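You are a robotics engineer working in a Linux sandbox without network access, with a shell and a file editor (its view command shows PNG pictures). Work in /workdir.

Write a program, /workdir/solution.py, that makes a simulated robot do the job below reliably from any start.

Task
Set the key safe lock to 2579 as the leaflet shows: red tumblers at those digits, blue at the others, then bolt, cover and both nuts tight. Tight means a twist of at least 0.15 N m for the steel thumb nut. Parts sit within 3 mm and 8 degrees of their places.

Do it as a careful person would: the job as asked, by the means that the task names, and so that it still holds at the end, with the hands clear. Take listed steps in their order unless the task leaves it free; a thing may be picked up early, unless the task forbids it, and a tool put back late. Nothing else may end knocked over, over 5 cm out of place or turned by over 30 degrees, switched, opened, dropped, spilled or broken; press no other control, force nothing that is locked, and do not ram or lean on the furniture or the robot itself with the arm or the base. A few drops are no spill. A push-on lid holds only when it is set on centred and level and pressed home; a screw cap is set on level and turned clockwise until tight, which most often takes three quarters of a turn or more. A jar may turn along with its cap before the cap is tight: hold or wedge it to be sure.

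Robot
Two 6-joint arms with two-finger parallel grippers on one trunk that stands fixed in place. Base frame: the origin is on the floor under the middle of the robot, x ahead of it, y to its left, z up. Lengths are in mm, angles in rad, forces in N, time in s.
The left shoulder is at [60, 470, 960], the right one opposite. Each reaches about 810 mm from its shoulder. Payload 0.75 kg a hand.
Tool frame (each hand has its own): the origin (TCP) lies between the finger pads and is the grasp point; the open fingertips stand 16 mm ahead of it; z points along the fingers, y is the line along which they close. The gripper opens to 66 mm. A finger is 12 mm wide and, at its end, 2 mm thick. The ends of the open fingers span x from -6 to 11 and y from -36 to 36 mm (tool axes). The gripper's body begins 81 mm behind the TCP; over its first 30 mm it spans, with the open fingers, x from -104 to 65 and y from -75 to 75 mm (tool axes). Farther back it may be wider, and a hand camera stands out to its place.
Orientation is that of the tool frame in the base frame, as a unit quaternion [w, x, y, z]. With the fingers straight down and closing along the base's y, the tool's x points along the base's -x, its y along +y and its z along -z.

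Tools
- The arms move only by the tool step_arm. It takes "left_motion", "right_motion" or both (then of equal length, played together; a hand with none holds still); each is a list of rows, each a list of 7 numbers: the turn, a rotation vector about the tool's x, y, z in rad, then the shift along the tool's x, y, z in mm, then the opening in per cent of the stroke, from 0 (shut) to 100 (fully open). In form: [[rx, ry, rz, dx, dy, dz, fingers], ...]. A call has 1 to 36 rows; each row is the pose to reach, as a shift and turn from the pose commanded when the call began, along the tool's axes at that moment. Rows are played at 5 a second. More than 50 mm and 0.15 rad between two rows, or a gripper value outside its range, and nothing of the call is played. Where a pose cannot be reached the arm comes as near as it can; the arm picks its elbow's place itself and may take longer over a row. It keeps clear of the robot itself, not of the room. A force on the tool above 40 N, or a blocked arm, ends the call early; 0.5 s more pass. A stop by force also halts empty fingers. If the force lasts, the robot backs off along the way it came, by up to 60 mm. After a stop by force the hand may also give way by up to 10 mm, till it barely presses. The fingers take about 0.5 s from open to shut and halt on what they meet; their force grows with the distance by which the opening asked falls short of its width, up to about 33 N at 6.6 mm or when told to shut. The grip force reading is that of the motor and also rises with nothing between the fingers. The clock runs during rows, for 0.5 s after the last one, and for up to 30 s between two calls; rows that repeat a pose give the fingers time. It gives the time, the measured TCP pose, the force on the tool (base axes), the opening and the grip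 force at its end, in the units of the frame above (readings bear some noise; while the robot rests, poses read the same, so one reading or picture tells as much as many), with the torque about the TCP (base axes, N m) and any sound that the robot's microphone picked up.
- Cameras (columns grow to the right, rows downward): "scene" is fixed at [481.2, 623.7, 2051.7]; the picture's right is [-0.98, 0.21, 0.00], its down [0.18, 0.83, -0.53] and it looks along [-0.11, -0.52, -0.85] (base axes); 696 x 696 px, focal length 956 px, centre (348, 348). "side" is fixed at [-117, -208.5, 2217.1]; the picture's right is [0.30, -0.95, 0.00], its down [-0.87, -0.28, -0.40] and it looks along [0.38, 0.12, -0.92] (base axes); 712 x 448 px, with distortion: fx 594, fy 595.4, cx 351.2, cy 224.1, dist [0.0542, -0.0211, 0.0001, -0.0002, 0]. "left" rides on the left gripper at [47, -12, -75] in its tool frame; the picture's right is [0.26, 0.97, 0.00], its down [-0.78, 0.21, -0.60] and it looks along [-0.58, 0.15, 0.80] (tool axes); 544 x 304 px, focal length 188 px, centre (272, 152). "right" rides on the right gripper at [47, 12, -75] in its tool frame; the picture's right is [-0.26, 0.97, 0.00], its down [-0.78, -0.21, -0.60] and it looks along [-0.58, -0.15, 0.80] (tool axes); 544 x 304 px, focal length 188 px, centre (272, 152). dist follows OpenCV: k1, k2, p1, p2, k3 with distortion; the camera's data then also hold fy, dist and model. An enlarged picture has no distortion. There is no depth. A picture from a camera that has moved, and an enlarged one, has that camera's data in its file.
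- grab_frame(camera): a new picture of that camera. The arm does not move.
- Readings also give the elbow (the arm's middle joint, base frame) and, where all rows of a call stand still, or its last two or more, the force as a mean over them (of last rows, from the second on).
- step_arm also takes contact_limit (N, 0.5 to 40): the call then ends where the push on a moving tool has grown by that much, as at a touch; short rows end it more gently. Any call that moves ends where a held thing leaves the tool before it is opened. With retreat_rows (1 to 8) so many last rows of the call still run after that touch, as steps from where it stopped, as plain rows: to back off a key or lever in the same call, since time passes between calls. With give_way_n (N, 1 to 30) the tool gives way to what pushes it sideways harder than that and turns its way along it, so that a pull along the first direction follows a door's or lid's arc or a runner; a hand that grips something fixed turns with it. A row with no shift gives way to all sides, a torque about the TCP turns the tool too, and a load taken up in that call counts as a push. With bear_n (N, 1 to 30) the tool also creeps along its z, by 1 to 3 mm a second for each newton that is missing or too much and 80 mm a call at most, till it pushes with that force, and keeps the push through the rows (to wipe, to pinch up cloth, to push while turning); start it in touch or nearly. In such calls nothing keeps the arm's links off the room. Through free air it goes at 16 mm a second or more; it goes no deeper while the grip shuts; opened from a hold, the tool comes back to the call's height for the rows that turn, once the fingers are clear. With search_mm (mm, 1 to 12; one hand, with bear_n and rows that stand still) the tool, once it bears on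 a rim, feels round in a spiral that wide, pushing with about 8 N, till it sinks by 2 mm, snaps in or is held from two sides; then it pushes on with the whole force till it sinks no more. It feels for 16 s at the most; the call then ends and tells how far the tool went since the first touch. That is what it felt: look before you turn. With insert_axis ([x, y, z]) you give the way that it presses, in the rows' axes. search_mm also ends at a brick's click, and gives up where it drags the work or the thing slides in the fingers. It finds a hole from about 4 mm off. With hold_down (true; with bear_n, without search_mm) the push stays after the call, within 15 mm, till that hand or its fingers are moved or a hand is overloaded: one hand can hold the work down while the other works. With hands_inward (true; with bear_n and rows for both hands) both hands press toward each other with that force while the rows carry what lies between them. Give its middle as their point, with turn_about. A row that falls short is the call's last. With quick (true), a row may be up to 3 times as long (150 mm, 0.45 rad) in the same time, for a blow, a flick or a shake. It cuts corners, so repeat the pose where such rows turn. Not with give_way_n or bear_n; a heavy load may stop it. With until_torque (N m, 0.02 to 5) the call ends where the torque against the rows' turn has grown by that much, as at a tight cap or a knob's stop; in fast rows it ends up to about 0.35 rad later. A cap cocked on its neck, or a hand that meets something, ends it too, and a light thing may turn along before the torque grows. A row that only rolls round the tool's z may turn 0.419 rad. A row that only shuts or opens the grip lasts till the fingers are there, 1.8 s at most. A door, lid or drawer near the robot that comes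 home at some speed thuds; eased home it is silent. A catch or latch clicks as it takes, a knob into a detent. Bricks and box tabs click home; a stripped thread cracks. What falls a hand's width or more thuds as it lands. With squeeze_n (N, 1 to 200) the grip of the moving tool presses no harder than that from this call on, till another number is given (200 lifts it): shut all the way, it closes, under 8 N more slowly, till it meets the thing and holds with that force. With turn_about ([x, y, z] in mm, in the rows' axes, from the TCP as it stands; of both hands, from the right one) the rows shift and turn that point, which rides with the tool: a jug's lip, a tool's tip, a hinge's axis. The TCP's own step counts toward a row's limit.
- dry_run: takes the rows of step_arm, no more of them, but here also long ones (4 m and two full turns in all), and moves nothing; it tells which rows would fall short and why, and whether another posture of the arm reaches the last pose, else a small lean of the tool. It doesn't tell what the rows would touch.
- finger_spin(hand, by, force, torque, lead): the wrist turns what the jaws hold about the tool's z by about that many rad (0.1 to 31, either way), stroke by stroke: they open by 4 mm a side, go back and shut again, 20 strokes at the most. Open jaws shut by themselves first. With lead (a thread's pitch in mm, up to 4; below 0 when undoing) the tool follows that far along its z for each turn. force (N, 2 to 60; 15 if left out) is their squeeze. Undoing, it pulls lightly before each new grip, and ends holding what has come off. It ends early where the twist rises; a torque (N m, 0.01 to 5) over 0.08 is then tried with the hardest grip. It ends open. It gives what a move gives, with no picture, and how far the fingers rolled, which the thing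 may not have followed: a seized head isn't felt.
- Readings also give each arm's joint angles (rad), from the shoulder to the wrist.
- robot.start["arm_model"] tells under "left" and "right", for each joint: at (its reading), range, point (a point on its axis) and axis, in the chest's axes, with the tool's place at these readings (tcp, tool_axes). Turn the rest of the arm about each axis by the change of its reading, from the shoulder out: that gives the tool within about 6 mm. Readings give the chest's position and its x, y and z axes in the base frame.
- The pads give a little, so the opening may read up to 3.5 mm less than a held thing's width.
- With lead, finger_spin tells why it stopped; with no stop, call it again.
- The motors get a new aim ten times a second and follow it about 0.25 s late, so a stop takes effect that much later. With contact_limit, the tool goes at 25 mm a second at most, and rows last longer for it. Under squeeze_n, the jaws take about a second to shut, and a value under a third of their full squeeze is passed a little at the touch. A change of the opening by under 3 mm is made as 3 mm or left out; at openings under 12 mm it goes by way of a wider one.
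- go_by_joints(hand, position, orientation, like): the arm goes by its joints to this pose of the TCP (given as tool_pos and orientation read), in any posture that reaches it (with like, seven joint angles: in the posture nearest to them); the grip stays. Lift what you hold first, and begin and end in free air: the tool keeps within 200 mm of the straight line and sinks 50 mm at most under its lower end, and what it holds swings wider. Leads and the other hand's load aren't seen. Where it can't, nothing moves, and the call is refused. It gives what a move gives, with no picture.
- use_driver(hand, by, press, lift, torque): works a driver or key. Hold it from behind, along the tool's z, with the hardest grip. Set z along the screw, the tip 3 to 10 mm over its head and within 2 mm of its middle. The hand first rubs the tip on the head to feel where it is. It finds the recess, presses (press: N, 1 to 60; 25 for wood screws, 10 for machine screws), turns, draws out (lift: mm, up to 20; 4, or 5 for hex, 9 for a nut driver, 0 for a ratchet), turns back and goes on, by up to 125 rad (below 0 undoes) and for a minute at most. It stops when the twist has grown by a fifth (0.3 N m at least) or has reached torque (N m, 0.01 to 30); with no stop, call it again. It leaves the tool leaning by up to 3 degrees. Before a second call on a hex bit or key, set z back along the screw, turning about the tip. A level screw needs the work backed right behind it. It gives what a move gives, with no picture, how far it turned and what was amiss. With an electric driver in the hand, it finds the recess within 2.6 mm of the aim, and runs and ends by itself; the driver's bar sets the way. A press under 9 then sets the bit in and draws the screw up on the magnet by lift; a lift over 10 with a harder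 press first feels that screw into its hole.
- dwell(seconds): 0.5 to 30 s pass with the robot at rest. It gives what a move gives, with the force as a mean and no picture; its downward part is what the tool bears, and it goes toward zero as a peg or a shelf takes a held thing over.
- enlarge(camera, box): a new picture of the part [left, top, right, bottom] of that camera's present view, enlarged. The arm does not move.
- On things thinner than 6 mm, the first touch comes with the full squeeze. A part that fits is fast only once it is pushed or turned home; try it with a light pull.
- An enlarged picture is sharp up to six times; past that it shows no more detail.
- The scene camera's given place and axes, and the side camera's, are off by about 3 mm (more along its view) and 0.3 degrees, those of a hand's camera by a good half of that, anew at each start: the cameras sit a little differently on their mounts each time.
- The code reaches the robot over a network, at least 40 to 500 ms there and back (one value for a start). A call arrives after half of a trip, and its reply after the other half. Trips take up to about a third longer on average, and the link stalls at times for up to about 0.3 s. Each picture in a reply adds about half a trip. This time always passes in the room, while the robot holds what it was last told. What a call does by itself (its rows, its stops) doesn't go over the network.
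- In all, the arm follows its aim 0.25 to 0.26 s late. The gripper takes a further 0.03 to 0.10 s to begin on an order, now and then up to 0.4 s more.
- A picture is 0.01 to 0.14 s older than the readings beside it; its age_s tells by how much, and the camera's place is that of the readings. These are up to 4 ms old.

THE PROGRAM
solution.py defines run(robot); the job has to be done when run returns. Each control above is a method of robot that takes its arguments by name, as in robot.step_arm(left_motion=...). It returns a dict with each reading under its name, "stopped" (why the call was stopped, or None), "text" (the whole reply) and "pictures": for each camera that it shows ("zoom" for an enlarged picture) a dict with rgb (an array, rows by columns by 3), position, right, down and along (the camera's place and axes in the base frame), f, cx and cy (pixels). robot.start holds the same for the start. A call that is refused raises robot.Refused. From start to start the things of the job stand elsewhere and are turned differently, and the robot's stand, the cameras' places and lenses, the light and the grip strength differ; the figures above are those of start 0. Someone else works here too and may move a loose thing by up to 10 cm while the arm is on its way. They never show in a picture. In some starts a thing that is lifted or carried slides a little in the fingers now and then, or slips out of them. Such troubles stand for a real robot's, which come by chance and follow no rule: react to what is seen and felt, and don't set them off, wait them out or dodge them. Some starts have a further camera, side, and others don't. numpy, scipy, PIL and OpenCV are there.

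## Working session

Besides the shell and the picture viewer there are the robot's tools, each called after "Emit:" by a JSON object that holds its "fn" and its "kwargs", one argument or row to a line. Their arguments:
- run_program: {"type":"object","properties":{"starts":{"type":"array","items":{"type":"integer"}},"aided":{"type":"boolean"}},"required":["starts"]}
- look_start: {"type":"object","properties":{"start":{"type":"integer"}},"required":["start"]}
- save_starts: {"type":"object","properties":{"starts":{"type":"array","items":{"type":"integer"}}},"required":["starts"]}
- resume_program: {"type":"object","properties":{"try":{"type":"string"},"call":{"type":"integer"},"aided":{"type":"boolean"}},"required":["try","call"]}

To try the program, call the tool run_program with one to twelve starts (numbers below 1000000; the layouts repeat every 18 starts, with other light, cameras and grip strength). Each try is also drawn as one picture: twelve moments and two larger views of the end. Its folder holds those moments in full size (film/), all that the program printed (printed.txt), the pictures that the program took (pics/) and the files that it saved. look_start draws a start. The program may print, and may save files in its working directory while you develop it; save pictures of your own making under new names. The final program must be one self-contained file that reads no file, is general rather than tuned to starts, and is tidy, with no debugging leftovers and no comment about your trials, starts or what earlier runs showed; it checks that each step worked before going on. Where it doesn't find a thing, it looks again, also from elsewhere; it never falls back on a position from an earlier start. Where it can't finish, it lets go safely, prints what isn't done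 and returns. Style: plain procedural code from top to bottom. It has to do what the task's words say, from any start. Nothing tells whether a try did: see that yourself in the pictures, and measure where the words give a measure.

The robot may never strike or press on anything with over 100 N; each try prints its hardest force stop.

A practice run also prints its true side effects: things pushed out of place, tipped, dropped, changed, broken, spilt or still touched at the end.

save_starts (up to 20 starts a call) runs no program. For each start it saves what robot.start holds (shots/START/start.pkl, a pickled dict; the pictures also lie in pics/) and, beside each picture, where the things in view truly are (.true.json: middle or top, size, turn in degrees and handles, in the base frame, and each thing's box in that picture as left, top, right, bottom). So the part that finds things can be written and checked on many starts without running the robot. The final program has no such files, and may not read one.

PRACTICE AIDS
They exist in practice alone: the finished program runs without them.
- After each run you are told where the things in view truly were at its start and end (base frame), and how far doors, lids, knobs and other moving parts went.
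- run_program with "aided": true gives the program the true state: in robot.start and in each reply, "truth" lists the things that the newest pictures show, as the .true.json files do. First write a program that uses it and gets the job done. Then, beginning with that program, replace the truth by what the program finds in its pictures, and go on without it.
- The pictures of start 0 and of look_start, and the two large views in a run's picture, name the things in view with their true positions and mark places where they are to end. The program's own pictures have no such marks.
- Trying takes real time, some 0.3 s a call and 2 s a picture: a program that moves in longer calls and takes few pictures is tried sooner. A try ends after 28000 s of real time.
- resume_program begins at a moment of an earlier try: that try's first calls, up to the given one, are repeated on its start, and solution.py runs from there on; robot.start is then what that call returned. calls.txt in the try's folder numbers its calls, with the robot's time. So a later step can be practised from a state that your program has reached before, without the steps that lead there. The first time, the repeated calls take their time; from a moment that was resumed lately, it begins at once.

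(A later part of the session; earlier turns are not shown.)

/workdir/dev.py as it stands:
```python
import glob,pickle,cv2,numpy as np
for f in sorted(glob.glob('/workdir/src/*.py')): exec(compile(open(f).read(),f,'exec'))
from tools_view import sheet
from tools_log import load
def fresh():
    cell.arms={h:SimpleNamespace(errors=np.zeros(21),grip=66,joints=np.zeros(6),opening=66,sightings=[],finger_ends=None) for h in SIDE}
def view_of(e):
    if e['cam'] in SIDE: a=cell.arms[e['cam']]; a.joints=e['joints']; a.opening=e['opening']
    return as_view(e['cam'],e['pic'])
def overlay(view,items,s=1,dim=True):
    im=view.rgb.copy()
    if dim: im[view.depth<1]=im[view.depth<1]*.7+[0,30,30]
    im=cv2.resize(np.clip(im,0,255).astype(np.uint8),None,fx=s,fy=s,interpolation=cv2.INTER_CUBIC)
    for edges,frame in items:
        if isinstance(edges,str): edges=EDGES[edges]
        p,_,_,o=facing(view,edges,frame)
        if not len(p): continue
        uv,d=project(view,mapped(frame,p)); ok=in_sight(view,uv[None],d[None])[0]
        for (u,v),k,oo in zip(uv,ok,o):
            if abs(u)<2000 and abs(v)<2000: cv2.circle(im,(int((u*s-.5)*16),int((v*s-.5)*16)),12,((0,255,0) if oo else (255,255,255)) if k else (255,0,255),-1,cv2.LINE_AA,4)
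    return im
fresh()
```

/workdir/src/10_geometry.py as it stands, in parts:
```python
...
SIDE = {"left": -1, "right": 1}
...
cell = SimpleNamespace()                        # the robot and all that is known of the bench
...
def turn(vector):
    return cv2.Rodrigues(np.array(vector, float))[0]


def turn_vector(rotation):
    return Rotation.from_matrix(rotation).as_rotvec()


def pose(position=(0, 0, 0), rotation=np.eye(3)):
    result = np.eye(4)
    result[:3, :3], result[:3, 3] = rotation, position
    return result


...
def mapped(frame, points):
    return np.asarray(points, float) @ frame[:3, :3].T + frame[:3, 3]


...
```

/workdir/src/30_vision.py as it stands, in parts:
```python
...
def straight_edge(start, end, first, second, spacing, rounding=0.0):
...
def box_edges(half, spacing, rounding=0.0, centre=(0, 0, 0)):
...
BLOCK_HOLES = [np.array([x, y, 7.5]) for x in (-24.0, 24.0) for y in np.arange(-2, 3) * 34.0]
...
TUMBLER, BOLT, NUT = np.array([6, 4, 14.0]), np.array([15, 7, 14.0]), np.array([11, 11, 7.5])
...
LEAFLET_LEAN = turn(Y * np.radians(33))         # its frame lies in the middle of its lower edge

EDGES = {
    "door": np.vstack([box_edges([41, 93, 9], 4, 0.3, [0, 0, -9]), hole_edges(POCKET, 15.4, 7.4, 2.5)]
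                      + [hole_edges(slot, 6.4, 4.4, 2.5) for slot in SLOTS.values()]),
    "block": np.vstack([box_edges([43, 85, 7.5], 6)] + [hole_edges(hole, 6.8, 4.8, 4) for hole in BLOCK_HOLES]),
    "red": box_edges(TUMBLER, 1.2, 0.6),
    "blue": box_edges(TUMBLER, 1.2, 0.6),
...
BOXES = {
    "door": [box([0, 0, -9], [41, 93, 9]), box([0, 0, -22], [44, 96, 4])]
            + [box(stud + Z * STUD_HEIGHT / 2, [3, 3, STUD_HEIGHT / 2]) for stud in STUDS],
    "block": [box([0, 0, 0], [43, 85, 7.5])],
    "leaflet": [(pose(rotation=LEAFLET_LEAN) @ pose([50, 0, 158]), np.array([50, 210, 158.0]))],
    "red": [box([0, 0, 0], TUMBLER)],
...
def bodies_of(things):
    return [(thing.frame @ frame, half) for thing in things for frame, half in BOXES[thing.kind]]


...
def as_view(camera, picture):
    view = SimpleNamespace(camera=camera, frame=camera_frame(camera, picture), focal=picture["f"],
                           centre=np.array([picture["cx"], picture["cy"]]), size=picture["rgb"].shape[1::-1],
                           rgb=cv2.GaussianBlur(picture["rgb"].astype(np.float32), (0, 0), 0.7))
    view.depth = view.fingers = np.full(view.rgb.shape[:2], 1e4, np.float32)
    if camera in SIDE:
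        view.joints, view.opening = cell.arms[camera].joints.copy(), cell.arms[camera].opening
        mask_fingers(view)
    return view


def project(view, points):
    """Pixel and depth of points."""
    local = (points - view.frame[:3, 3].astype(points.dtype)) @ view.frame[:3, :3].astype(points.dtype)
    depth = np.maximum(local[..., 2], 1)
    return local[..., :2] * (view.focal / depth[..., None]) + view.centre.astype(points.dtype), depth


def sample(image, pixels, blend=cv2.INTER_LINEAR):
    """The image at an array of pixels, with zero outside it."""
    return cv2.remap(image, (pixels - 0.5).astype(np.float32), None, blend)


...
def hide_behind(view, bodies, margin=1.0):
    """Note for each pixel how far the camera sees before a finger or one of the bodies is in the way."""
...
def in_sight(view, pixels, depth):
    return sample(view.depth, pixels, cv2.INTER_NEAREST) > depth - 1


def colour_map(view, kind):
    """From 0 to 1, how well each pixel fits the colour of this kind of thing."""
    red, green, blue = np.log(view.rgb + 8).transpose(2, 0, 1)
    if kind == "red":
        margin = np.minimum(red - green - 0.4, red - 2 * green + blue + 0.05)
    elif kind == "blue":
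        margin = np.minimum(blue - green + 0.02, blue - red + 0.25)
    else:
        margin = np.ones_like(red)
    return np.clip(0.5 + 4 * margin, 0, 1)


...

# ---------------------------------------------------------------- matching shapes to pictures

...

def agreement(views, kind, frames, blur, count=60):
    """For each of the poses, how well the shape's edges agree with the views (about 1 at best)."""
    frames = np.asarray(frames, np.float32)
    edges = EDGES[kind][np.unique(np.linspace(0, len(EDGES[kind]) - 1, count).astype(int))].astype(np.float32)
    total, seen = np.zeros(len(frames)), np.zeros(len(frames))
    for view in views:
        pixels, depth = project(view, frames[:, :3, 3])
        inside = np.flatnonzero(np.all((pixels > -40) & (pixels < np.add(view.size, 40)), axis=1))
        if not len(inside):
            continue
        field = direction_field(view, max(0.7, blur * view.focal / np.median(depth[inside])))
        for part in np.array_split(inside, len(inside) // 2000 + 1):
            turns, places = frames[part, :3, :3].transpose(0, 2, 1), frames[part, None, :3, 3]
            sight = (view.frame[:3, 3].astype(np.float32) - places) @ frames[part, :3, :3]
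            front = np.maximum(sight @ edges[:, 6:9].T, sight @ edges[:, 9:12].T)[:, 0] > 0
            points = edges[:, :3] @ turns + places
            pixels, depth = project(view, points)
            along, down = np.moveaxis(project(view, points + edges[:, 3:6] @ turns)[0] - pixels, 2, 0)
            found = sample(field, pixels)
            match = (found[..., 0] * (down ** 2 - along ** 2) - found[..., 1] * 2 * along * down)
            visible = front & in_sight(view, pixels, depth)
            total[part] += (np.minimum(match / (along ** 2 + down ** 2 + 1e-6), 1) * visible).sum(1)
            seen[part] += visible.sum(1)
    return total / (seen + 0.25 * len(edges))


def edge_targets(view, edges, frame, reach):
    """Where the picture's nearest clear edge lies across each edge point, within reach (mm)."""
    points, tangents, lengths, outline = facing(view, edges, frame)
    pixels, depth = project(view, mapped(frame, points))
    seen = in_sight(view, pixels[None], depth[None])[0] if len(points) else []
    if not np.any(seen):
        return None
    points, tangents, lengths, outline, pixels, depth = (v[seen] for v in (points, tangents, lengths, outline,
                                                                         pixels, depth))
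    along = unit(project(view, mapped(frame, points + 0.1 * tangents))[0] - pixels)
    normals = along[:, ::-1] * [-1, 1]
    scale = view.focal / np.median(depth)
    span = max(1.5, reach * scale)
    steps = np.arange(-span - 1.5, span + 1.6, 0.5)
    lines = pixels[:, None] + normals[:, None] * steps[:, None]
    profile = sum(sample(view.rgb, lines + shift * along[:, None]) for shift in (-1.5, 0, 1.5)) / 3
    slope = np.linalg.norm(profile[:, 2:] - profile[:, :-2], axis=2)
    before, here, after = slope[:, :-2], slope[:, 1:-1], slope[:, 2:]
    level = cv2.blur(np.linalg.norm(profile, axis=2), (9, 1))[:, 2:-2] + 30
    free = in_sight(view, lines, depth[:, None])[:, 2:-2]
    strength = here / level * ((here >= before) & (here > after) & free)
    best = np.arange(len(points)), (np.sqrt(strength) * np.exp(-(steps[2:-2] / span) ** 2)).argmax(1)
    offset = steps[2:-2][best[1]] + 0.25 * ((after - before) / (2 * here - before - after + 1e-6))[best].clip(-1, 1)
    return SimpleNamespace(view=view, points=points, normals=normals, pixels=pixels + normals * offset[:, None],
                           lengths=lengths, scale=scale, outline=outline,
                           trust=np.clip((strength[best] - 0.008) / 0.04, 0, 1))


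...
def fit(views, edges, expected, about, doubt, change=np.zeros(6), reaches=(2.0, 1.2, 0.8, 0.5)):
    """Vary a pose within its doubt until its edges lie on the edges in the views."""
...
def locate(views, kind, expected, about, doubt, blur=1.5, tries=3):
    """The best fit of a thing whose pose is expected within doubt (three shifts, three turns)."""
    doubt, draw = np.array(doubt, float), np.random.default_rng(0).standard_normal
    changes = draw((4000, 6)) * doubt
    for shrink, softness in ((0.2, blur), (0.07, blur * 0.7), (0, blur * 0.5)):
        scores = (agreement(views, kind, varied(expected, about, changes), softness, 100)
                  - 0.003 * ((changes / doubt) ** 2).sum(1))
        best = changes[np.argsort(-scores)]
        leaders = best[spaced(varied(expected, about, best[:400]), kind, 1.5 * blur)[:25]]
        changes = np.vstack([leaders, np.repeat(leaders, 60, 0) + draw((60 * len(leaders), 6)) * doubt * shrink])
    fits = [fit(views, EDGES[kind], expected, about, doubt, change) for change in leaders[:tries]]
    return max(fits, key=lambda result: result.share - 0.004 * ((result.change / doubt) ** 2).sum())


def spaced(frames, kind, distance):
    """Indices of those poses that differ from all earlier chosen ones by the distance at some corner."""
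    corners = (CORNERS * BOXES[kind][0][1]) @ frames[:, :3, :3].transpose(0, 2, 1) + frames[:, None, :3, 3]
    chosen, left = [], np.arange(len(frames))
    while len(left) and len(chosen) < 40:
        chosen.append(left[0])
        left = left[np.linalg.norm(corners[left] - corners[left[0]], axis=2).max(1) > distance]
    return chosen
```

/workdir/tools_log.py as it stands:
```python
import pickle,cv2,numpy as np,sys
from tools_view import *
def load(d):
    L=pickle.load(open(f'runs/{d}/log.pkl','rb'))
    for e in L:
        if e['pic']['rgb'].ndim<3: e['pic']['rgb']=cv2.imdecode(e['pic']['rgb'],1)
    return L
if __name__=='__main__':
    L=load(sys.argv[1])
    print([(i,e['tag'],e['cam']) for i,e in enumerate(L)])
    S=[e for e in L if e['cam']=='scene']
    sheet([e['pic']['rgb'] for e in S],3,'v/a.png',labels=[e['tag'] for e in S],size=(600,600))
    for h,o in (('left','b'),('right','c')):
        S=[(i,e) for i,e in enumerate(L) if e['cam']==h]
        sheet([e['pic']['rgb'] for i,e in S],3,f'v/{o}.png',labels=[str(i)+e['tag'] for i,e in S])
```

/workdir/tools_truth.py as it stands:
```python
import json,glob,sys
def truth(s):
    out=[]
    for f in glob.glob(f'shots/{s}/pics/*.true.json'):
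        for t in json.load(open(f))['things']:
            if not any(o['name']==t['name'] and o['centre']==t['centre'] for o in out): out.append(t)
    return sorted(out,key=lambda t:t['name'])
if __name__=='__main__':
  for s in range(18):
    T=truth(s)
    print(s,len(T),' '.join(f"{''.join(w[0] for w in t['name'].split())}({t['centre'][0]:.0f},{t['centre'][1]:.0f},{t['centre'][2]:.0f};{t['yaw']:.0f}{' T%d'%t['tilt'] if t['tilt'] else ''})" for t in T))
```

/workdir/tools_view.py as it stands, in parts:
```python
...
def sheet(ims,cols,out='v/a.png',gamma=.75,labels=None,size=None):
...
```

```bash
cd /workdir; python - <<'E'
s=open('src/30_vision.py').read()
a=s.index('def colour_map'); b=s.index('# ---------------------------------------------------------------- matching')
s=s[:a]+'''def colour_maps(rgb):
    """From 0 to 1, how well each pixel fits a red and a blue tumbler."""
    red, green, blue = np.log(rgb + 8).transpose(2, 0, 1)
    margins = {"red": np.minimum(red - green - 0.4, red - 2 * green + blue + 0.05),
               "blue": np.minimum(blue - green + 0.02, blue - red + 0.25)}
    return {kind: np.clip(0.5 + 4 * margin, 0, 1) for kind, margin in margins.items()}


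def direction_field(rgb):
    """The direction of the picture's edges, as cosine and sine of twice their normal's angle."""
    logs = np.log(rgb + 15)
    across, down = cv2.Sobel(logs, cv2.CV_32F, 1, 0) / 8, cv2.Sobel(logs, cv2.CV_32F, 0, 1) / 8
    field = np.dstack([(across ** 2 - down ** 2).sum(2), (2 * across * down).sum(2)])
    return field / ((across ** 2 + down ** 2).sum(2) + 0.03 ** 2)[..., None]


'''+s[b:]
s=s.replace("""    view.depth = view.fingers""","""    view.colours, view.directions = colour_maps(view.rgb), direction_field(view.rgb)
    view.depth = view.fingers""")
a=s.index('def agreement'); b=s.index('def edge_targets')
s=s[:a]+'''def colour_share(views, kind, points):
    """For each row of points, the share of its sightings that have the colour of this kind."""
    total, seen = np.zeros(len(points)), np.zeros(len(points))
    for view, part in product(views, np.array_split(np.arange(len(points)), len(points) // 30000 + 1)):
        pixels, depth = project(view, points[part])
        visible = in_sight(view, pixels, depth)
        total[part] += (sample(view.colours[kind], pixels) * visible).mean(1)
        seen[part] += visible.mean(1)
    return total / (seen + 0.1)


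def filled(views, kind, frames):
    """How far tumblers in these poses would be filled with their colour; 1 for other things."""
    if kind not in ("red", "blue"):
        return np.ones(len(frames))
    inner = np.array(list(product((-0.6, 0.6), (-0.5, 0.5), (-0.85, -0.3, 0.3, 0.85)))) * TUMBLER
    return colour_share(views, kind, inner @ frames[:, :3, :3].transpose(0, 2, 1) + frames[:, None, :3, 3])


def agreement(views, kind, frames, blur, count=60):
    """For each of the poses, how well the thing's edges and colour agree with the views."""
    frames = np.asarray(frames, np.float32)
    edges = EDGES[kind][np.unique(np.linspace(0, len(EDGES[kind]) - 1, count).astype(int))].astype(np.float32)
    total, seen = np.zeros(len(frames)), np.zeros(len(frames))
    for view in views:
        pixels, depth = project(view, frames[:, :3, 3])
        inside = np.flatnonzero(np.all((pixels > -150) & (pixels < np.add(view.size, 150)), axis=1))
        if not len(inside):
            continue
        width = max(0.7, blur * view.focal / np.median(depth[inside]))
        field = cv2.GaussianBlur(view.directions, (0, 0), width) * np.float32(max(1, width / 1.3))
        for part in np.array_split(inside, len(inside) // 2000 + 1):
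            turns, places = frames[part, :3, :3].transpose(0, 2, 1), frames[part, None, :3, 3]
            sight = (view.frame[:3, 3].astype(np.float32) - places) @ frames[part, :3, :3]
            front = np.maximum(sight @ edges[:, 6:9].T, sight @ edges[:, 9:12].T)[:, 0] > 0
            points = edges[:, :3] @ turns + places
            pixels, depth = project(view, points)
            along, down = np.moveaxis(project(view, points + edges[:, 3:6] @ turns)[0] - pixels, 2, 0)
            found = sample(field, pixels)
            match = found[..., 0] * (down ** 2 - along ** 2) - found[..., 1] * 2 * along * down
            visible = front & in_sight(view, pixels, depth)
            total[part] += (np.minimum(match / (along ** 2 + down ** 2 + 1e-6), 1) * visible).sum(1)
            seen[part] += visible.sum(1)
    return total / (seen + 0.25 * len(edges)) + 0.5 * (filled(views, kind, frames) - 1)


'''+s[b:]
open('src/30_vision.py','w').write(s)
E
cat > src/37_find.py <<'E'


# ---------------------------------------------------------------- finding things

ON_WIDE_FACE, ON_NARROW_FACE = turn(X * np.pi / 2), turn(Y * np.pi / 2)
RESTS = {"red": (np.eye(3), ON_WIDE_FACE, ON_NARROW_FACE), "blue": (np.eye(3), ON_WIDE_FACE, ON_NARROW_FACE),
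         "bolt": (np.eye(3), ON_WIDE_FACE, ON_NARROW_FACE)}
RESTING_DOUBT = np.array([4, 4, 0.5, 0.005, 0.005, 0.2])


def grid(xs, ys, height):
    return np.stack(np.meshgrid(xs, ys, [height]), -1).reshape(-1, 3).astype(float)


def poses_at(places, yaws, rest=np.eye(3)):
    frames = np.array([pose(rotation=turn(Z * yaw) @ rest) for yaw in yaws])[None].repeat(len(places), 0)
    frames[:, :, :3, 3] = np.asarray(places)[:, None]
    return frames.reshape(-1, 4, 4)


def best_matches(views, kind, frames, blur, count):
    """Refine the most promising of the poses; the results come best first."""
    order = np.argsort(-agreement(views, kind, frames, blur))[:5000]
    reaches = blur * np.array([1.5, 1.0, 0.7, 0.5])
    matches = [fit(views, EDGES[kind], frame, pose(frame[:3, 3]), RESTING_DOUBT, reaches=reaches)
               for frame in frames[order[spaced(frames[order], kind, 4 * blur, count)]]]
    scores = agreement(views, kind, [match.frame for match in matches], blur / 2, 300)
    for match, score in zip(matches, scores):
        match.kind, match.score = kind, score
    return sorted(matches, key=lambda match: -match.score)


def resting_poses(views, kind, places, step):
    """The poses in which a part may lie or stand on these places."""
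    half, frames = BOXES[kind][0][1], []
    yaws = np.arange(0, np.pi, min(0.26, 1.3 * step / half[:2].max())) if kind != "nut" else [0]
    for rest in RESTS.get(kind, [np.eye(3)]):
        centres = places + Z * (np.abs(rest[2]) @ half)
        if kind in ("red", "blue"):
            centres = centres[colour_share(views, kind, centres[:, None]) > 0.45]
        frames.append(poses_at(centres, yaws, rest))
    return np.concatenate(frames)
E
python - <<'E'
s=open('/workdir/src/30_vision.py').read()
s=s.replace("def spaced(frames, kind, distance):","def spaced(frames, kind, distance, count):").replace("len(chosen) < 40","len(chosen) < count").replace("kind, 1.5 * blur)[:25]]","kind, 1.5 * blur, 25)]")
open('/workdir/src/30_vision.py','w').write(s)
E
cat > t10.py <<'E'
from dev import *
import time
np.set_printoptions(precision=1,suppress=True,linewidth=170)
CAL=pickle.load(open('v/cal.pkl','rb'))
for run,D in (('008_start22',(423,-46)),('008_start26',(373,4))):
    L=load(run); fresh()
    cell.door=SimpleNamespace(kind='door',frame=CAL[run][0]); off=cell.door.frame[:3,3]-[*D,931]
    for h in SIDE: cell.arms[h].errors=CAL[run][1][h]
    V=[view_of(e) for e in L if e['tag'] in('tile','survey_zoom')]
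    truth={(t['name'],tuple(t['centre'])):t for e in L for t in e['truth'] or []}.values()
    known=[cell.door]
    for kind,xs,ys,step,n,keep in (('block',(-100,100),(130,380),4,4,1),('cover',(-100,200),(-400,-110),4,4,1),('red',(-130,200),(-100,430),2,25,4),('blue',(-130,200),(-100,430),2,30,6),('bolt',(-130,200),(-400,0),2.5,6,1),('nut',(-130,200),(-400,0),2,6,2)):
        t=time.time()
        for v in V: hide_behind(v,bodies_of(known))
        P=mapped(cell.door.frame,grid(np.arange(*xs,step),np.arange(*ys,step),-26))
        F=resting_poses(V,kind,P,step)
        if kind in('red','blue'): F=np.concatenate([F,[known[1].frame@pose(h+[0,0,5]) for h in BLOCK_HOLES]])
        M=best_matches(V,kind,F,step*.7,n)
        print(kind,len(F),'%.1fs'%(time.time()-t)); acc=[]
        for m in M:
            dup=any(np.linalg.norm(m.frame[:3,3]-a.frame[:3,3])<12 for a in acc)
            if not dup: acc.append(m)
            c=m.frame[:3,3]-off+(Z*7 if kind=='cover' else 0)
            tt=min(truth,key=lambda t:np.linalg.norm(c-t['centre']))
            if not dup and len(acc)<=keep+2 or dup and m.score>.1: print('   ','dup' if dup else '   ','%.2f %.2f fill %.2f'%(m.score,m.share,filled(V,kind,m.frame[None])[0]),'up',np.abs(m.frame[2,:3]).argmax(),tt['name'],c-tt['centre'],tt['tilt'],'yaw %.0f'%((np.degrees(np.arctan2(m.frame[1,1],m.frame[0,1]))-tt['yaw']+90)%180-90))
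        if kind in('block','cover'): known+=acc[:1]
E
python t10.py
```

```text
block 163800 4.7s
        0.83 0.95 fill 1.00 up 2 tumbler block [-0.7  0.  -2.2] 0 yaw 0
    dup 0.83 0.95 fill 1.00 up 2 tumbler block [-0.8  0.1 -2.2] 0 yaw 0
    dup 0.82 0.87 fill 1.00 up 2 tumbler block [-1.  -0.4 -1.9] 0 yaw 1
        0.64 0.76 fill 1.00 up 2 tumbler block [ -0.6 -34.   -2. ] 0 yaw 0
cover 257325 6.7s
        0.76 0.97 fill 1.00 up 2 black lock cover [ 1.  -0.1  0. ] 0 yaw -0
    dup 0.76 0.95 fill 1.00 up 2 black lock cover [1.  0.  0.1] 0 yaw -0
        0.32 0.71 fill 1.00 up 2 green chime cell [46.4 -9.8  3.1] 90 yaw -80
    dup 0.28 0.59 fill 1.00 up 2 green chime cell [46.1 -1.5  2.5] 90 yaw -76
red 11450 1.6s
        0.32 0.90 fill 0.63 up 0 red tumbler [-0.6 -4.1 -0. ] 90 yaw -1
        0.30 0.95 fill 0.47 up 2 red tumbler [-0.3 -2.8 -0.4] 0 yaw 3
    dup 0.30 0.97 fill 0.46 up 2 red tumbler [-0.2 -3.2 -0.1] 0 yaw 4
    dup 0.29 0.97 fill 0.46 up 2 red tumbler [-0.2 -3.2 -0.1] 0 yaw 3
    dup 0.29 0.74 fill 0.69 up 0 red tumbler [ 0.5 -3.6 -0.1] 90 yaw -7
        0.16 0.83 fill 0.50 up 2 red tumbler [-0.9  0.4 -0.7] 0 yaw 2
    dup 0.15 0.60 fill 0.66 up 0 red tumbler [-1.3  0.4 -0.1] 90 yaw -8
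    dup 0.14 0.74 fill 0.64 up 0 red tumbler [ 0.7 -7.2  0.1] 90 yaw 2
    dup 0.14 0.83 fill 0.48 up 2 red tumbler [-0.1 -4.2 -0.2] 0 yaw -0
    dup 0.13 0.71 fill 0.51 up 1 red tumbler [ 0.5  1.  -1.6] 90 yaw -89
        0.09 0.78 fill 0.27 up 1 red tumbler [ -3.1   6.5 -10.2] 0 yaw 4
        -0.06 0.82 fill 0.11 up 2 blue tumbler [73.6 29.3 -0. ] 0 yaw 23
        -0.07 0.65 fill 0.23 up 0 red tumbler [  1.4 -17.8  -7.8] 0 yaw 16
blue 25113 2.0s
        0.62 0.99 fill 0.85 up 2 blue tumbler [ 0.6 -2.5  0. ] 0 yaw 2
    dup 0.62 0.99 fill 0.85 up 2 blue tumbler [ 0.6 -2.4 -0.1] 0 yaw 2
    dup 0.62 0.99 fill 0.84 up 2 blue tumbler [ 0.7 -2.5  0. ] 0 yaw 2
        0.61 0.99 fill 0.90 up 2 blue tumbler [-1.6 -4.6 -0.1] 0 yaw 4
        0.60 0.99 fill 0.86 up 2 blue tumbler [-1.   0.4 -2.1] 0 yaw 5
    dup 0.60 0.99 fill 0.85 up 2 blue tumbler [-1.   0.4 -2.1] 0 yaw 5
        0.58 0.99 fill 0.92 up 2 blue tumbler [-0.4 -0.  -1.9] 0 yaw 3
    dup 0.58 0.98 fill 0.92 up 2 blue tumbler [-0.4  0.  -1.9] 0 yaw 3
        0.54 0.96 fill 0.91 up 2 blue tumbler [-0.4  0.2 -2.2] 0 yaw 5
    dup 0.54 0.87 fill 0.95 up 0 blue tumbler [-2.6  5.5 -8. ] 0 yaw 12
        0.54 0.91 fill 0.85 up 2 blue tumbler [-0.5 -3.6 -0.6] 0 yaw -4
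        0.49 0.93 fill 0.88 up 1 blue tumbler [ -2.   5. -10.] 0 yaw -33
    dup 0.49 0.94 fill 0.88 up 1 blue tumbler [ -2.    4.9 -10. ] 0 yaw -35
    dup 0.48 0.81 fill 0.95 up 0 blue tumbler [-4.1  4.  -8. ] 0 yaw 39
    dup 0.45 0.87 fill 0.93 up 1 blue tumbler [ -2.1  11.4 -10. ] 0 yaw -70
    dup 0.43 0.88 fill 0.87 up 2 blue tumbler [-1.9 -5.9  0. ] 0 yaw -50
    dup 0.43 0.90 fill 0.83 up 0 blue tumbler [-0.4 -3.1 -8.1] 0 yaw 13
    dup 0.41 0.76 fill 0.86 up 2 blue tumbler [-1.2 -2.7 -0.7] 0 yaw -20
    dup 0.41 0.87 fill 0.86 up 2 blue tumbler [-1.6 -6.   0. ] 0 yaw -54
        0.40 0.80 fill 0.78 up 1 blue tumbler [ -1.8   7.7 -10.6] 0 yaw -45
    dup 0.39 0.81 fill 0.84 up 2 blue tumbler [-1.  -3.1  0.1] 0 yaw 22
    dup 0.39 0.85 fill 0.74 up 2 blue tumbler [-0.8 -3.3  0.3] 0 yaw 6
    dup 0.35 0.83 fill 0.70 up 2 blue tumbler [-1.4 -4.8  0.5] 0 yaw 20
    dup 0.35 0.92 fill 0.81 up 2 blue tumbler [-1.6 -8.2 -0.1] 0 yaw 69
    dup 0.34 0.79 fill 0.85 up 2 blue tumbler [-0.9 -7.2 -0.1] 0 yaw -87
    dup 0.34 0.85 fill 0.86 up 2 blue tumbler [ 0.1 -3.1 -0.2] 0 yaw -53
    dup 0.34 0.83 fill 0.86 up 2 blue tumbler [ 0.  -2.9 -0.3] 0 yaw -52
    dup 0.33 0.71 fill 0.87 up 2 blue tumbler [-1.  -5.2 -0.1] 0 yaw -25
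    dup 0.31 0.69 fill 0.87 up 2 blue tumbler [-1.3  2.4 -0.5] 0 yaw -41
    dup 0.27 0.69 fill 0.86 up 2 blue tumbler [-0.6 -2.7 -0.4] 0 yaw -33
bolt 950400 18.5s
        0.65 0.99 fill 1.00 up 2 brass latch bolt [ 0.6 -1.   0.3] 0 yaw 2
    dup 0.61 0.96 fill 1.00 up 0 brass latch bolt [ 0.7 -1.6  0.6] 0 yaw -1
        0.54 0.75 fill 1.00 up 1 black lock cover [-17.1 -54.8  -8. ] 0 yaw -90
        0.53 1.00 fill 1.00 up 2 steel thumb nut [28.  52.1  6.7] 0 yaw 71
nut 33000 1.2s
        0.64 0.95 fill 1.00 up 2 steel thumb nut [ 0.3 -0.2 -0.5] 0 yaw 74
        0.61 0.93 fill 1.00 up 2 steel thumb nut [ 1.  -0.8 -0.1] 0 yaw -28
        0.47 0.78 fill 1.00 up 2 steel thumb nut [59.5 44.   0.6] 0 yaw 71
        0.47 0.84 fill 1.00 up 2 steel thumb nut [-3.6 43.8  0.7] 0 yaw 71
block 163800 4.9s
        0.81 0.92 fill 1.00 up 2 tumbler block [ 0.6  0.9 -3.3] 0 yaw -0
    dup 0.81 0.92 fill 1.00 up 2 tumbler block [ 0.6  0.9 -3.3] 0 yaw -0
    dup 0.66 0.77 fill 1.00 up 2 tumbler block [ 0.  -3.1  1. ] 0 yaw 1
        0.57 0.71 fill 1.00 up 2 blue tumbler [ 23.5  -1.4 -13.6] 0 yaw -0
cover 257325 5.9s
        0.80 0.99 fill 1.00 up 2 black lock cover [0.4 0.6 0.3] 0 yaw -0
    dup 0.59 0.84 fill 1.00 up 2 black lock cover [2.5 6.9 0.4] 0 yaw -0
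    dup 0.52 0.68 fill 1.00 up 2 black lock cover [-3.9  2.3 -0.1] 0 yaw -5
    dup 0.48 0.68 fill 1.00 up 2 black lock cover [ 0.1  6.4 -0. ] 0 yaw 3
red 9799 1.0s
        0.38 0.99 fill 0.62 up 0 red tumbler [-0.6 -1.9 -0.1] 90 yaw 1
    dup 0.38 0.99 fill 0.62 up 0 red tumbler [-0.6 -1.9 -0.1] 90 yaw 1
        0.30 0.97 fill 0.60 up 2 red tumbler [-0.4 -3.1 -0.1] 0 yaw -6
        0.29 0.94 fill 0.70 up 2 red tumbler [ 0.6  0.7 -3.8] 0 yaw -2
    dup 0.28 0.94 fill 0.69 up 2 red tumbler [ 1.3  1.7 -5.2] 0 yaw -2
    dup 0.27 0.84 fill 0.68 up 2 red tumbler [ 1.8  2.7 -6.1] 0 yaw -4
        0.13 0.79 fill 0.52 up 2 red tumbler [-2.5 -1.9 -0.1] 0 yaw 28
        0.11 0.78 fill 0.64 up 0 red tumbler [-0.1  6.4 -8. ] 0 yaw -49
    dup 0.11 0.81 fill 0.42 up 2 red tumbler [-1.6 -4.4  0.6] 0 yaw 4
blue 17417 1.3s
        0.69 1.00 fill 0.95 up 2 blue tumbler [-0.9 -2.3 -0.1] 0 yaw 1
    dup 0.68 1.00 fill 0.95 up 2 blue tumbler [-0.9 -2.4  0. ] 0 yaw 0
        0.68 0.98 fill 0.95 up 2 blue tumbler [-0.3 -3.  -0.1] 0 yaw -4
    dup 0.68 0.98 fill 0.95 up 2 blue tumbler [-0.3 -3.  -0.1] 0 yaw -4
    dup 0.65 1.00 fill 0.95 up 2 blue tumbler [-0.5 -3.1  0. ] 0 yaw -9
    dup 0.61 0.97 fill 0.95 up 0 blue tumbler [ 1.8  4.7 -8. ] 0 yaw -0
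    dup 0.61 0.98 fill 0.95 up 0 blue tumbler [ 1.8  4.6 -8. ] 0 yaw -0
        0.52 0.89 fill 0.95 up 2 blue tumbler [ 1.3  2.  -5.5] 0 yaw -5
    dup 0.51 0.89 fill 0.95 up 2 blue tumbler [ 1.3  2.  -5.5] 0 yaw -6
        0.51 0.83 fill 0.87 up 2 blue tumbler [ 0.3 -0.2 -1.8] 0 yaw 2
        0.50 0.85 fill 0.90 up 1 blue tumbler [  3.4   7.6 -10. ] 0 yaw -32
    dup 0.49 0.82 fill 0.90 up 1 blue tumbler [ 2.8  5.7 -9.9] 0 yaw -0
    dup 0.48 0.93 fill 0.92 up 2 blue tumbler [ 0.6  0.7 -3.7] 0 yaw -4
        0.47 0.86 fill 0.97 up 2 blue tumbler [ 0.6  0.8 -4. ] 0 yaw 3
    dup 0.47 0.86 fill 0.97 up 2 blue tumbler [ 0.9  1.2 -4.7] 0 yaw 2
        0.46 0.82 fill 0.78 up 2 blue tumbler [-0.4 -2.3 -0.7] 0 yaw 1
    dup 0.43 0.86 fill 0.84 up 2 blue tumbler [-1.4 -6.2 -0. ] 0 yaw -5
    dup 0.42 0.83 fill 0.92 up 2 blue tumbler [ 1.6  2.3 -5.8] 0 yaw -4
    dup 0.41 0.78 fill 0.73 up 2 blue tumbler [-1.1 -3.6  0.2] 0 yaw 2
    dup 0.40 0.81 fill 0.83 up 2 blue tumbler [ 1.4  1.1 -0. ] 0 yaw 2
    dup 0.36 0.75 fill 0.74 up 0 blue tumbler [ 3.2  5.2 -8. ] 0 yaw 7
    dup 0.34 0.87 fill 0.83 up 2 blue tumbler [ 2.4  5.4 -0. ] 0 yaw -3
    dup 0.33 0.76 fill 0.72 up 2 blue tumbler [-2.4 -2.   0. ] 0 yaw 15
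    dup 0.33 0.71 fill 0.81 up 2 blue tumbler [ 2.1  4.1 -0. ] 0 yaw -4
    dup 0.32 0.73 fill 0.91 up 2 blue tumbler [-1.8  0.4 -0.5] 0 yaw 23
    dup 0.32 0.84 fill 0.78 up 2 blue tumbler [-2. -9. -0.] 0 yaw -17
    dup 0.29 0.76 fill 0.78 up 2 blue tumbler [1.6 3.6 0. ] 0 yaw -17
    dup 0.29 0.71 fill 0.88 up 2 blue tumbler [ 2.5  0.9 -6.1] 0 yaw -29
    dup 0.27 0.70 fill 0.66 up 2 blue tumbler [-0.8 -0.7 -0.3] 0 yaw -81
    dup 0.15 0.65 fill 0.69 up 2 blue tumbler [-1.  -4.2 -0. ] 0 yaw -74
bolt 950400 21.5s
        0.57 0.85 fill 1.00 up 1 black lock cover [ 2.4 63.6 -8. ] 0 yaw 89
    dup 0.56 0.89 fill 1.00 up 1 black lock cover [-0.1 54.6 -8.1] 0 yaw -88
        0.55 0.92 fill 1.00 up 1 black lock cover [-2.9 46.3 -8.1] 0 yaw 89
    dup 0.55 0.83 fill 1.00 up 1 black lock cover [ 5.1 66.7 -8.1] 0 yaw -89
        0.54 0.83 fill 1.00 up 1 black lock cover [-7.9 31.1 -8.1] 0 yaw -87
    dup 0.54 0.89 fill 1.00 up 1 black lock cover [-5.4 39.1 -8.1] 0 yaw 88
nut 33000 0.9s
        0.55 0.84 fill 1.00 up 2 steel thumb nut [-1.1 -1.3  0.6] 0 yaw 46
        0.51 0.95 fill 1.00 up 2 steel thumb nut [-0.4 -0.6  0.5] 0 yaw -25
        0.45 0.79 fill 1.00 up 2 brass latch bolt [48.9 35.2 -6.5] 0 yaw -68
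        0.42 0.81 fill 1.00 up 2 black lock cover [ 1.4 69.5 -7.5] 0 yaw 18
```

```bash
cd /workdir; python - <<'E'
s=open('src/30_vision.py').read()
s=s.replace('''    "red": box_edges(TUMBLER''','''    "leaflet": np.vstack([straight_edge(LEAFLET_LEAN @ start, LEAFLET_LEAN @ end, -LEAFLET_LEAN[:, 0],
                                        -LEAFLET_LEAN[:, 0], 10)
                          for start, end in zip(LEAFLET_FACE, np.roll(LEAFLET_FACE, 1, axis=0))]),
    "red": box_edges(TUMBLER''')
s=s.replace('''
EDGES = {''','''LEAFLET_FACE = np.array([[0, 210, 0], [0, -210, 0], [0, -210, 316], [0, 210, 316.0]])

EDGES = {''')
open('src/30_vision.py','w').write(s)
E
cat > t11.py <<'E'
from dev import *
import time,json
from tools_truth import truth
doors={0:(423,-146),1:(373,-196),2:(373,-96),3:(373,-96),4:(423,-46),5:(473,4),6:(373,-146),7:(373,-146),16:(373,-146),8:(373,4),9:(373,-196),10:(373,-196),11:(373,-196),12:(373,-196),13:(473,-96),14:(423,-146),15:(423,-296),17:(473,-146)}
print([t for s in(10,15) for t in truth(s) if 'leaf' in t['name']],[t for t in truth(4) if 'block' in t['name']])
ims=[]
for s in sorted(int(d.split('/')[1]) for d in glob.glob('shots/*/start.pkl')):
    v=as_view('scene',pickle.load(open(f'shots/{s}/start.pkl','rb'))['pictures']['scene'])
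    D=np.array([*doors[s%18],0]); it=[]
    for ys in((-120,200),(-800,-400)):
        F=poses_at(D+grid(np.arange(40,220,5),np.arange(*ys,5),905),np.arange(-.2,.21,.04))
        M=best_matches([v],'leaflet',F,4,6); m=M[0]
        print(s,(m.frame[:3,3]-D).round(),np.degrees(turn_vector(m.frame[:3,:3])[2]).round(1),'%.2f %.2f'%(m.score,m.share),end='   |  '); it.append(('leaflet',m.frame))
    print()
    ims.append(overlay(v,it))
sheet(ims[:12],4,'v/a.png',.8,size=(480,480))
E
python t11.py
```

```text
[{'name': 'key safe leaflet', 'centre': [544.0, -184.0, 1038.0], 'size': [420.0, 193.0, 265.0], 'yaw': -90.0, 'tilt': 0, 'foot_top_z': [905.0, 1170.0], 'box': [251, 52, 434, 277]}, {'name': 'key safe leaflet', 'centre': [623.0, -275.0, 1038.0], 'size': [420.0, 193.0, 265.0], 'yaw': -90.0, 'tilt': 0, 'foot_top_z': [905.0, 1170.0], 'box': [375, 36, 621, 304]}] [{'name': 'tumbler block', 'centre': [413.0, 180.0, 912.0], 'size': [170.0, 86.0, 15.0], 'yaw': -90.0, 'tilt': 0, 'foot_top_z': [905.0, 920.0], 'box': [266, 134, 364, 222]}]
0 [ 89.  72. 905.] -2.7 0.63 0.69   |  0 [  95. -594.  905.] -0.4 0.53 0.79   |  
1 [ 91.  10. 905.] -0.1 0.58 0.70   |  1 [  96. -579.  905.] -0.1 0.58 0.84   |  
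2 [ 92.  30. 906.] -0.4 0.70 1.00   |  2 [  94. -582.  905.] -0.4 0.49 0.74   |  
3 [ 73.  39. 905.] 0.5 0.40 0.63   |  3 [  96. -564.  905.] -4.5 0.30 0.55   |  
4 [ 94.  40. 905.] 0.1 0.56 0.64   |  4 [  78. -417.  905.] 4.2 0.45 0.63   |  
5 [101.  29. 906.] -0.1 0.68 0.95   |  5 [ 106. -580.  905.] -0.1 0.54 0.93   |  
6 [107.  74. 906.] 1.2 0.56 0.64   |  6 [ 115. -567.  905.] 1.7 0.58 0.79   |  
7 [ 85. -45. 905.] -2.8 0.61 0.76   |  7 [  92. -594.  905.] -0.3 0.56 0.90   |  
8 [ 85.  30. 906.] 0.1 0.52 0.80   |  8 [  77. -398.  905.] 3.9 0.35 0.71   |  
9 [ 70. 106. 904.] -0.8 0.38 0.58   |  9 [ 108. -603.  905.] -0.2 0.43 0.78   |  
10 [ 64.   6. 905.] -0.7 0.45 0.76   |  10 [  84. -409.  905.] 0.9 0.41 0.74   |  
11 [ 77.  24. 905.] 0.7 0.45 0.48   |  11 [ 122. -425.  905.] -1.6 0.25 0.57   |  
12 [ 88.  16. 906.] -0.9 0.51 0.59   |  12 [  85. -418.  905.] 3.8 0.42 0.67   |  
13 [ 85. 147. 905.] 2.7 0.57 0.66   |  13 [ 101. -558.  905.] 1.1 0.51 0.95   |  
14 [ 89.  38. 905.] -2.1 0.58 0.59   |  14 [  84. -419.  905.] 4.9 0.51 0.48   |  
15 [107.  11. 905.] -0.5 0.56 0.73   |  15 [  82. -577.  905.] 0.1 0.32 0.58   |  
16 [100.  16. 905.] 0.2 0.69 0.85   |  16 [ 106. -596.  905.] 0.1 0.56 0.89   |  
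17 [ 79.   4. 905.] 1.8 0.51 0.59   |  17 [ 105. -404.  905.] 3.9 0.45 0.64   |  
18 [ 94.  68. 905.] -1.1 0.58 0.73   |  18 [  98. -586.  905.] -0.1 0.50 0.61   |  
19 [104.  11. 905.] 0.2 0.58 0.73   |  19 [ 111. -586.  905.] 0.2 0.57 0.74   |  
22 [ 91.  37. 905.] 0.2 0.59 0.77   |  22 [  76. -420.  905.] 3.0 0.49 0.43   |  
23 [ 81.  33. 905.] -0.3 0.51 0.77   |  23 [ 107. -401.  905.] 10.3 0.34 0.49   |  
26 [ 99.  26. 906.] 0.2 0.55 0.75   |  26 [  71. -405.  905.] 0.3 0.37 0.69   |  
36 [100.  73. 906.] -1.0 0.68 0.91   |  36 [ 105. -576.  905.] 0.0 0.57 0.85   |  
44 [ 90.  30. 905.] 0.1 0.57 0.78   |  44 [  70. -397.  905.] 2.1 0.29 0.55   |  
```

View /workdir/v/a.png

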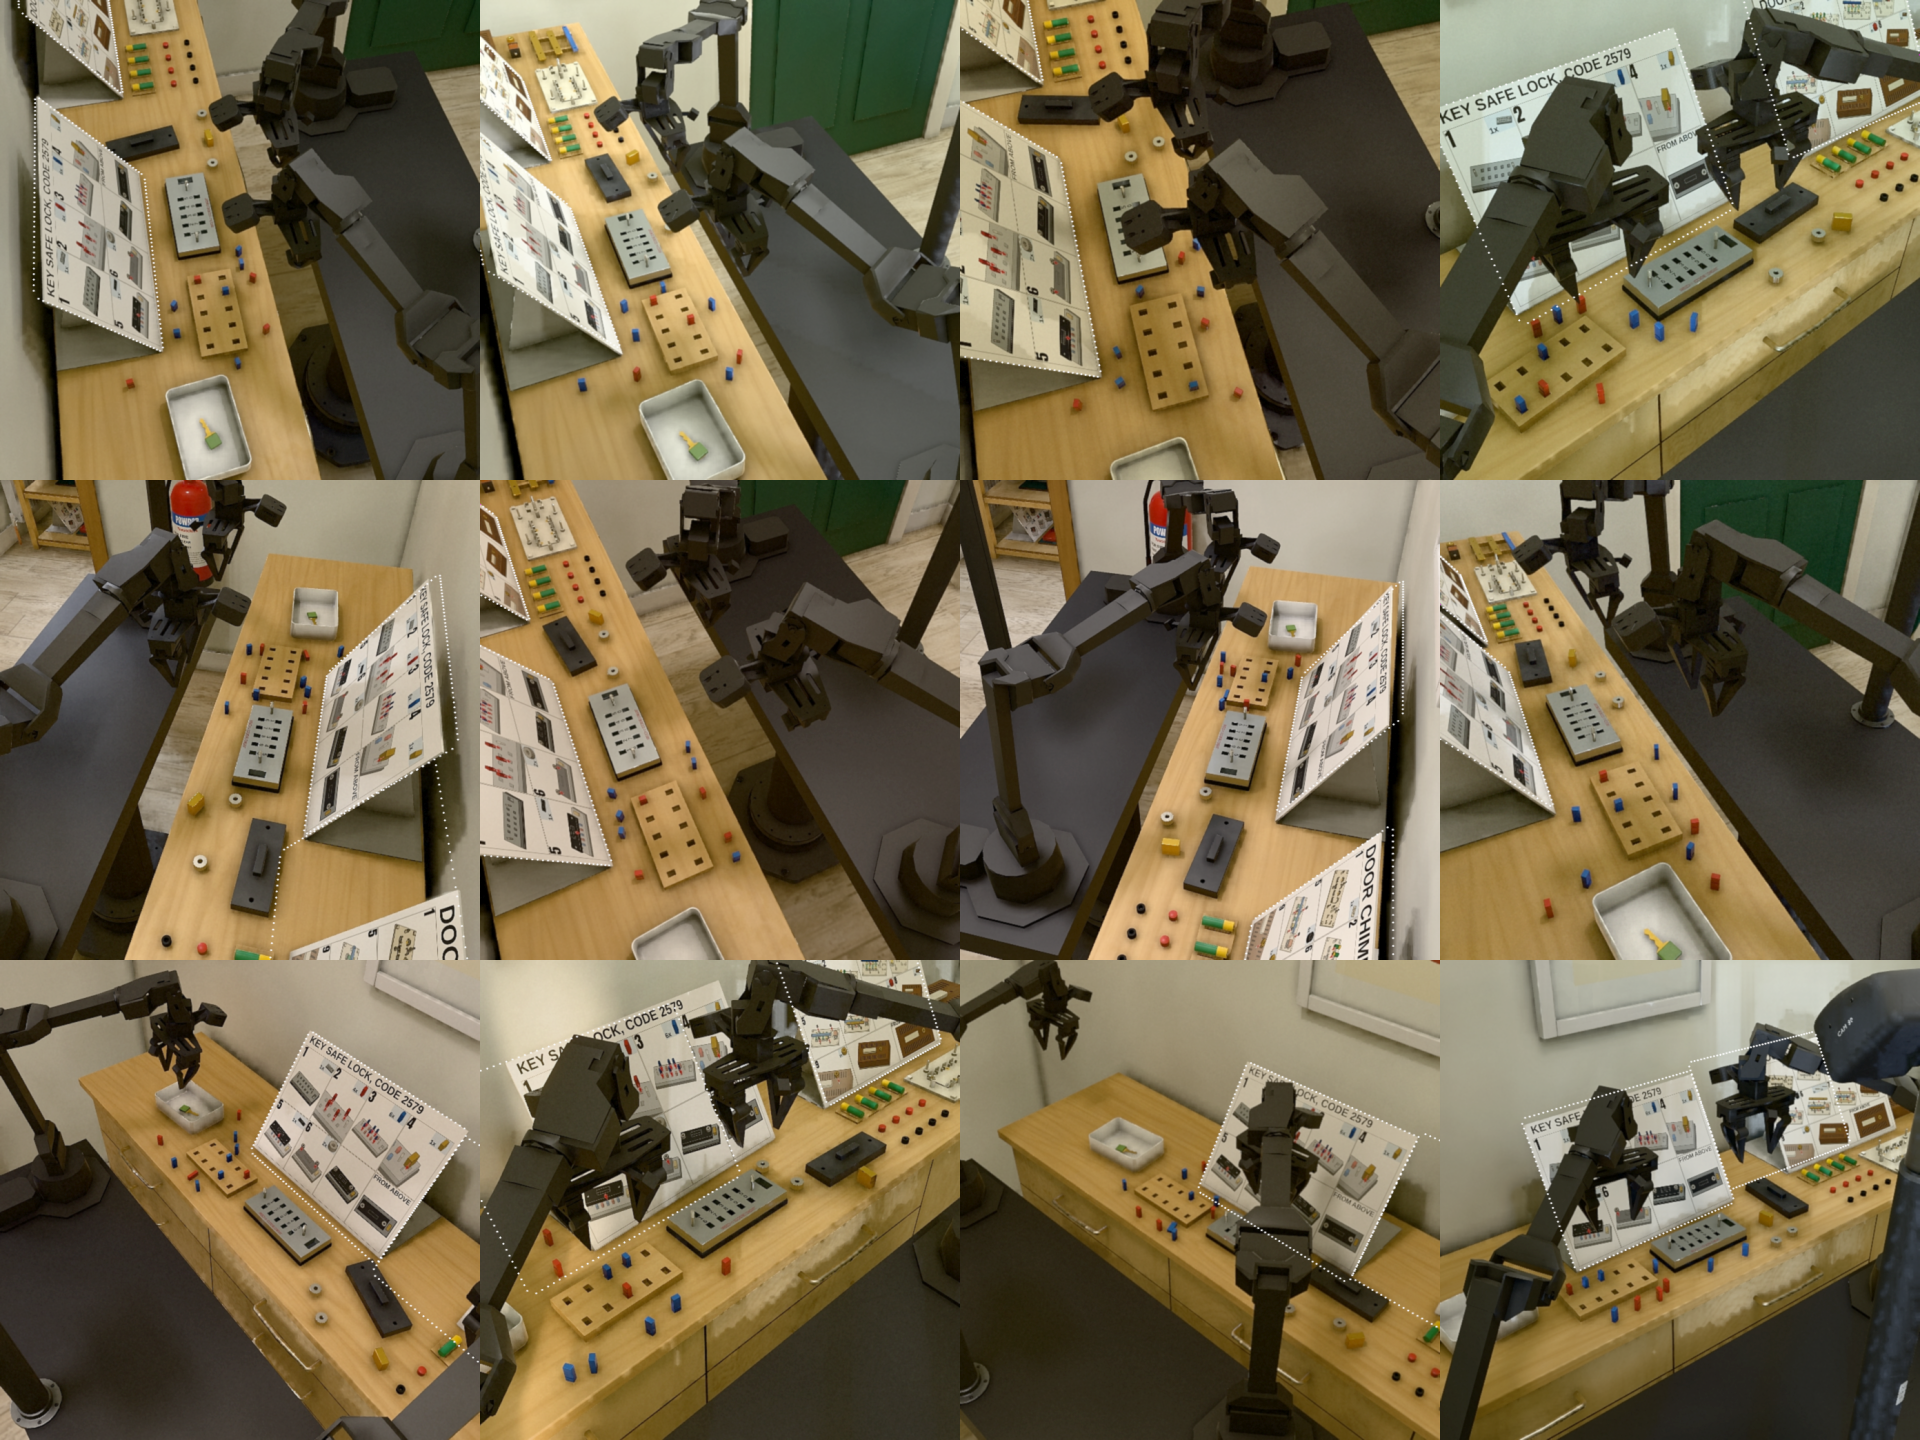

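```bash
cd /workdir; cat > t12.py <<'E'
from dev import *
doors={0:(423,-146),1:(373,-196),2:(373,-96),3:(373,-96),4:(423,-46),5:(473,4),6:(373,-146),7:(373,-146),16:(373,-146),8:(373,4),9:(373,-196),10:(373,-196),11:(373,-196),12:(373,-196),13:(473,-96),14:(423,-146),15:(423,-296),17:(473,-146)}
S=[0,4,6,8,12,13,15,17,18,22,23,26,44]
V={s:as_view('scene',pickle.load(open(f'shots/{s}/start.pkl','rb'))['pictures']['scene']) for s in S}
def setm(lean,L,W):
    R=turn(Y*np.radians(lean)); Fc=np.array([[0,W,0],[0,-W,0],[0,-W,L],[0,W,L*1.]])
    EDGES['leaflet']=np.vstack([straight_edge(R@a,R@b,-R[:,0],-R[:,0],10) for a,b in zip(Fc,np.roll(Fc,1,0))])
for lean,L,W in product((28,30,32,34,36),(297,307,316),(210,)):
    setm(lean,L,W); o=[]
    for s in S:
        D=np.array([*doors[s%18],0])
        F=poses_at(D+grid(np.arange(60,130,4),np.arange(-60,100,4),905),[0])
        o.append(best_matches([V[s]],'leaflet',F,4,2)[0].score)
    print(lean,L,W,np.mean(o).round(3),np.round(o,2))
E
python t12.py
```

```text
28 297 210 0.54 [0.52 0.64 0.54 0.49 0.61 0.31 0.57 0.64 0.55 0.54 0.55 0.56 0.51]
28 307 210 0.643 [0.55 0.7  0.67 0.65 0.73 0.35 0.69 0.63 0.68 0.75 0.65 0.65 0.66]
28 316 210 0.59 [0.65 0.58 0.67 0.56 0.65 0.43 0.56 0.6  0.6  0.66 0.54 0.55 0.61]
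30 297 210 0.592 [0.58 0.73 0.67 0.49 0.6  0.38 0.57 0.64 0.58 0.74 0.55 0.65 0.5 ]
30 307 210 0.677 [0.71 0.71 0.74 0.65 0.74 0.44 0.68 0.65 0.73 0.77 0.66 0.66 0.67]
30 316 210 0.59 [0.7  0.61 0.67 0.54 0.62 0.43 0.56 0.6  0.56 0.71 0.52 0.55 0.6 ]
32 297 210 0.611 [0.66 0.73 0.71 0.48 0.66 0.41 0.55 0.65 0.65 0.73 0.59 0.64 0.51]
32 307 210 0.636 [0.6  0.7  0.62 0.65 0.69 0.44 0.68 0.66 0.61 0.7  0.64 0.66 0.62]
32 316 210 0.559 [0.55 0.58 0.6  0.54 0.62 0.38 0.56 0.6  0.54 0.67 0.51 0.55 0.57]
34 297 210 0.569 [0.58 0.7  0.57 0.46 0.64 0.41 0.52 0.61 0.61 0.56 0.58 0.62 0.53]
34 307 210 0.543 [0.49 0.5  0.53 0.6  0.55 0.38 0.62 0.47 0.41 0.57 0.63 0.64 0.66]
34 316 210 0.486 [0.45 0.53 0.51 0.52 0.45 0.38 0.53 0.44 0.4  0.57 0.49 0.49 0.55]
36 297 210 0.499 [0.47 0.5  0.5  0.43 0.48 0.38 0.52 0.59 0.45 0.45 0.56 0.6  0.56]
36 307 210 0.462 [0.38 0.49 0.48 0.52 0.39 0.39 0.5  0.45 0.34 0.45 0.54 0.52 0.56]
36 316 210 0.417 [0.46 0.48 0.49 0.4  0.4  0.34 0.44 0.31 0.36 0.45 0.41 0.45 0.43]
```

```bash
cd /workdir; ls runs/006_start1 exp; sed -n 1,200p runs/006_start1/printed.txt | cut -c1-150 | head -120
```

```text
exp:
base.py
collect.py
e1.py
e2.py
e3.py
kin.py
vis.py

runs/006_start1:
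calls.txt
film
film.png
log.pkl
pics
printed.txt
solution.py
y [ 0.77686333 -0.23810453  1.8369914   0.3708524   0.97383494  0.94425106]
x [ 0.77686333 -0.23810453  1.8369914   0.3708524   0.97383494  2.51504739]
-x [ 0.77686333 -0.23810453  1.8369914   0.3708524   0.97383494 -0.62654526]
```

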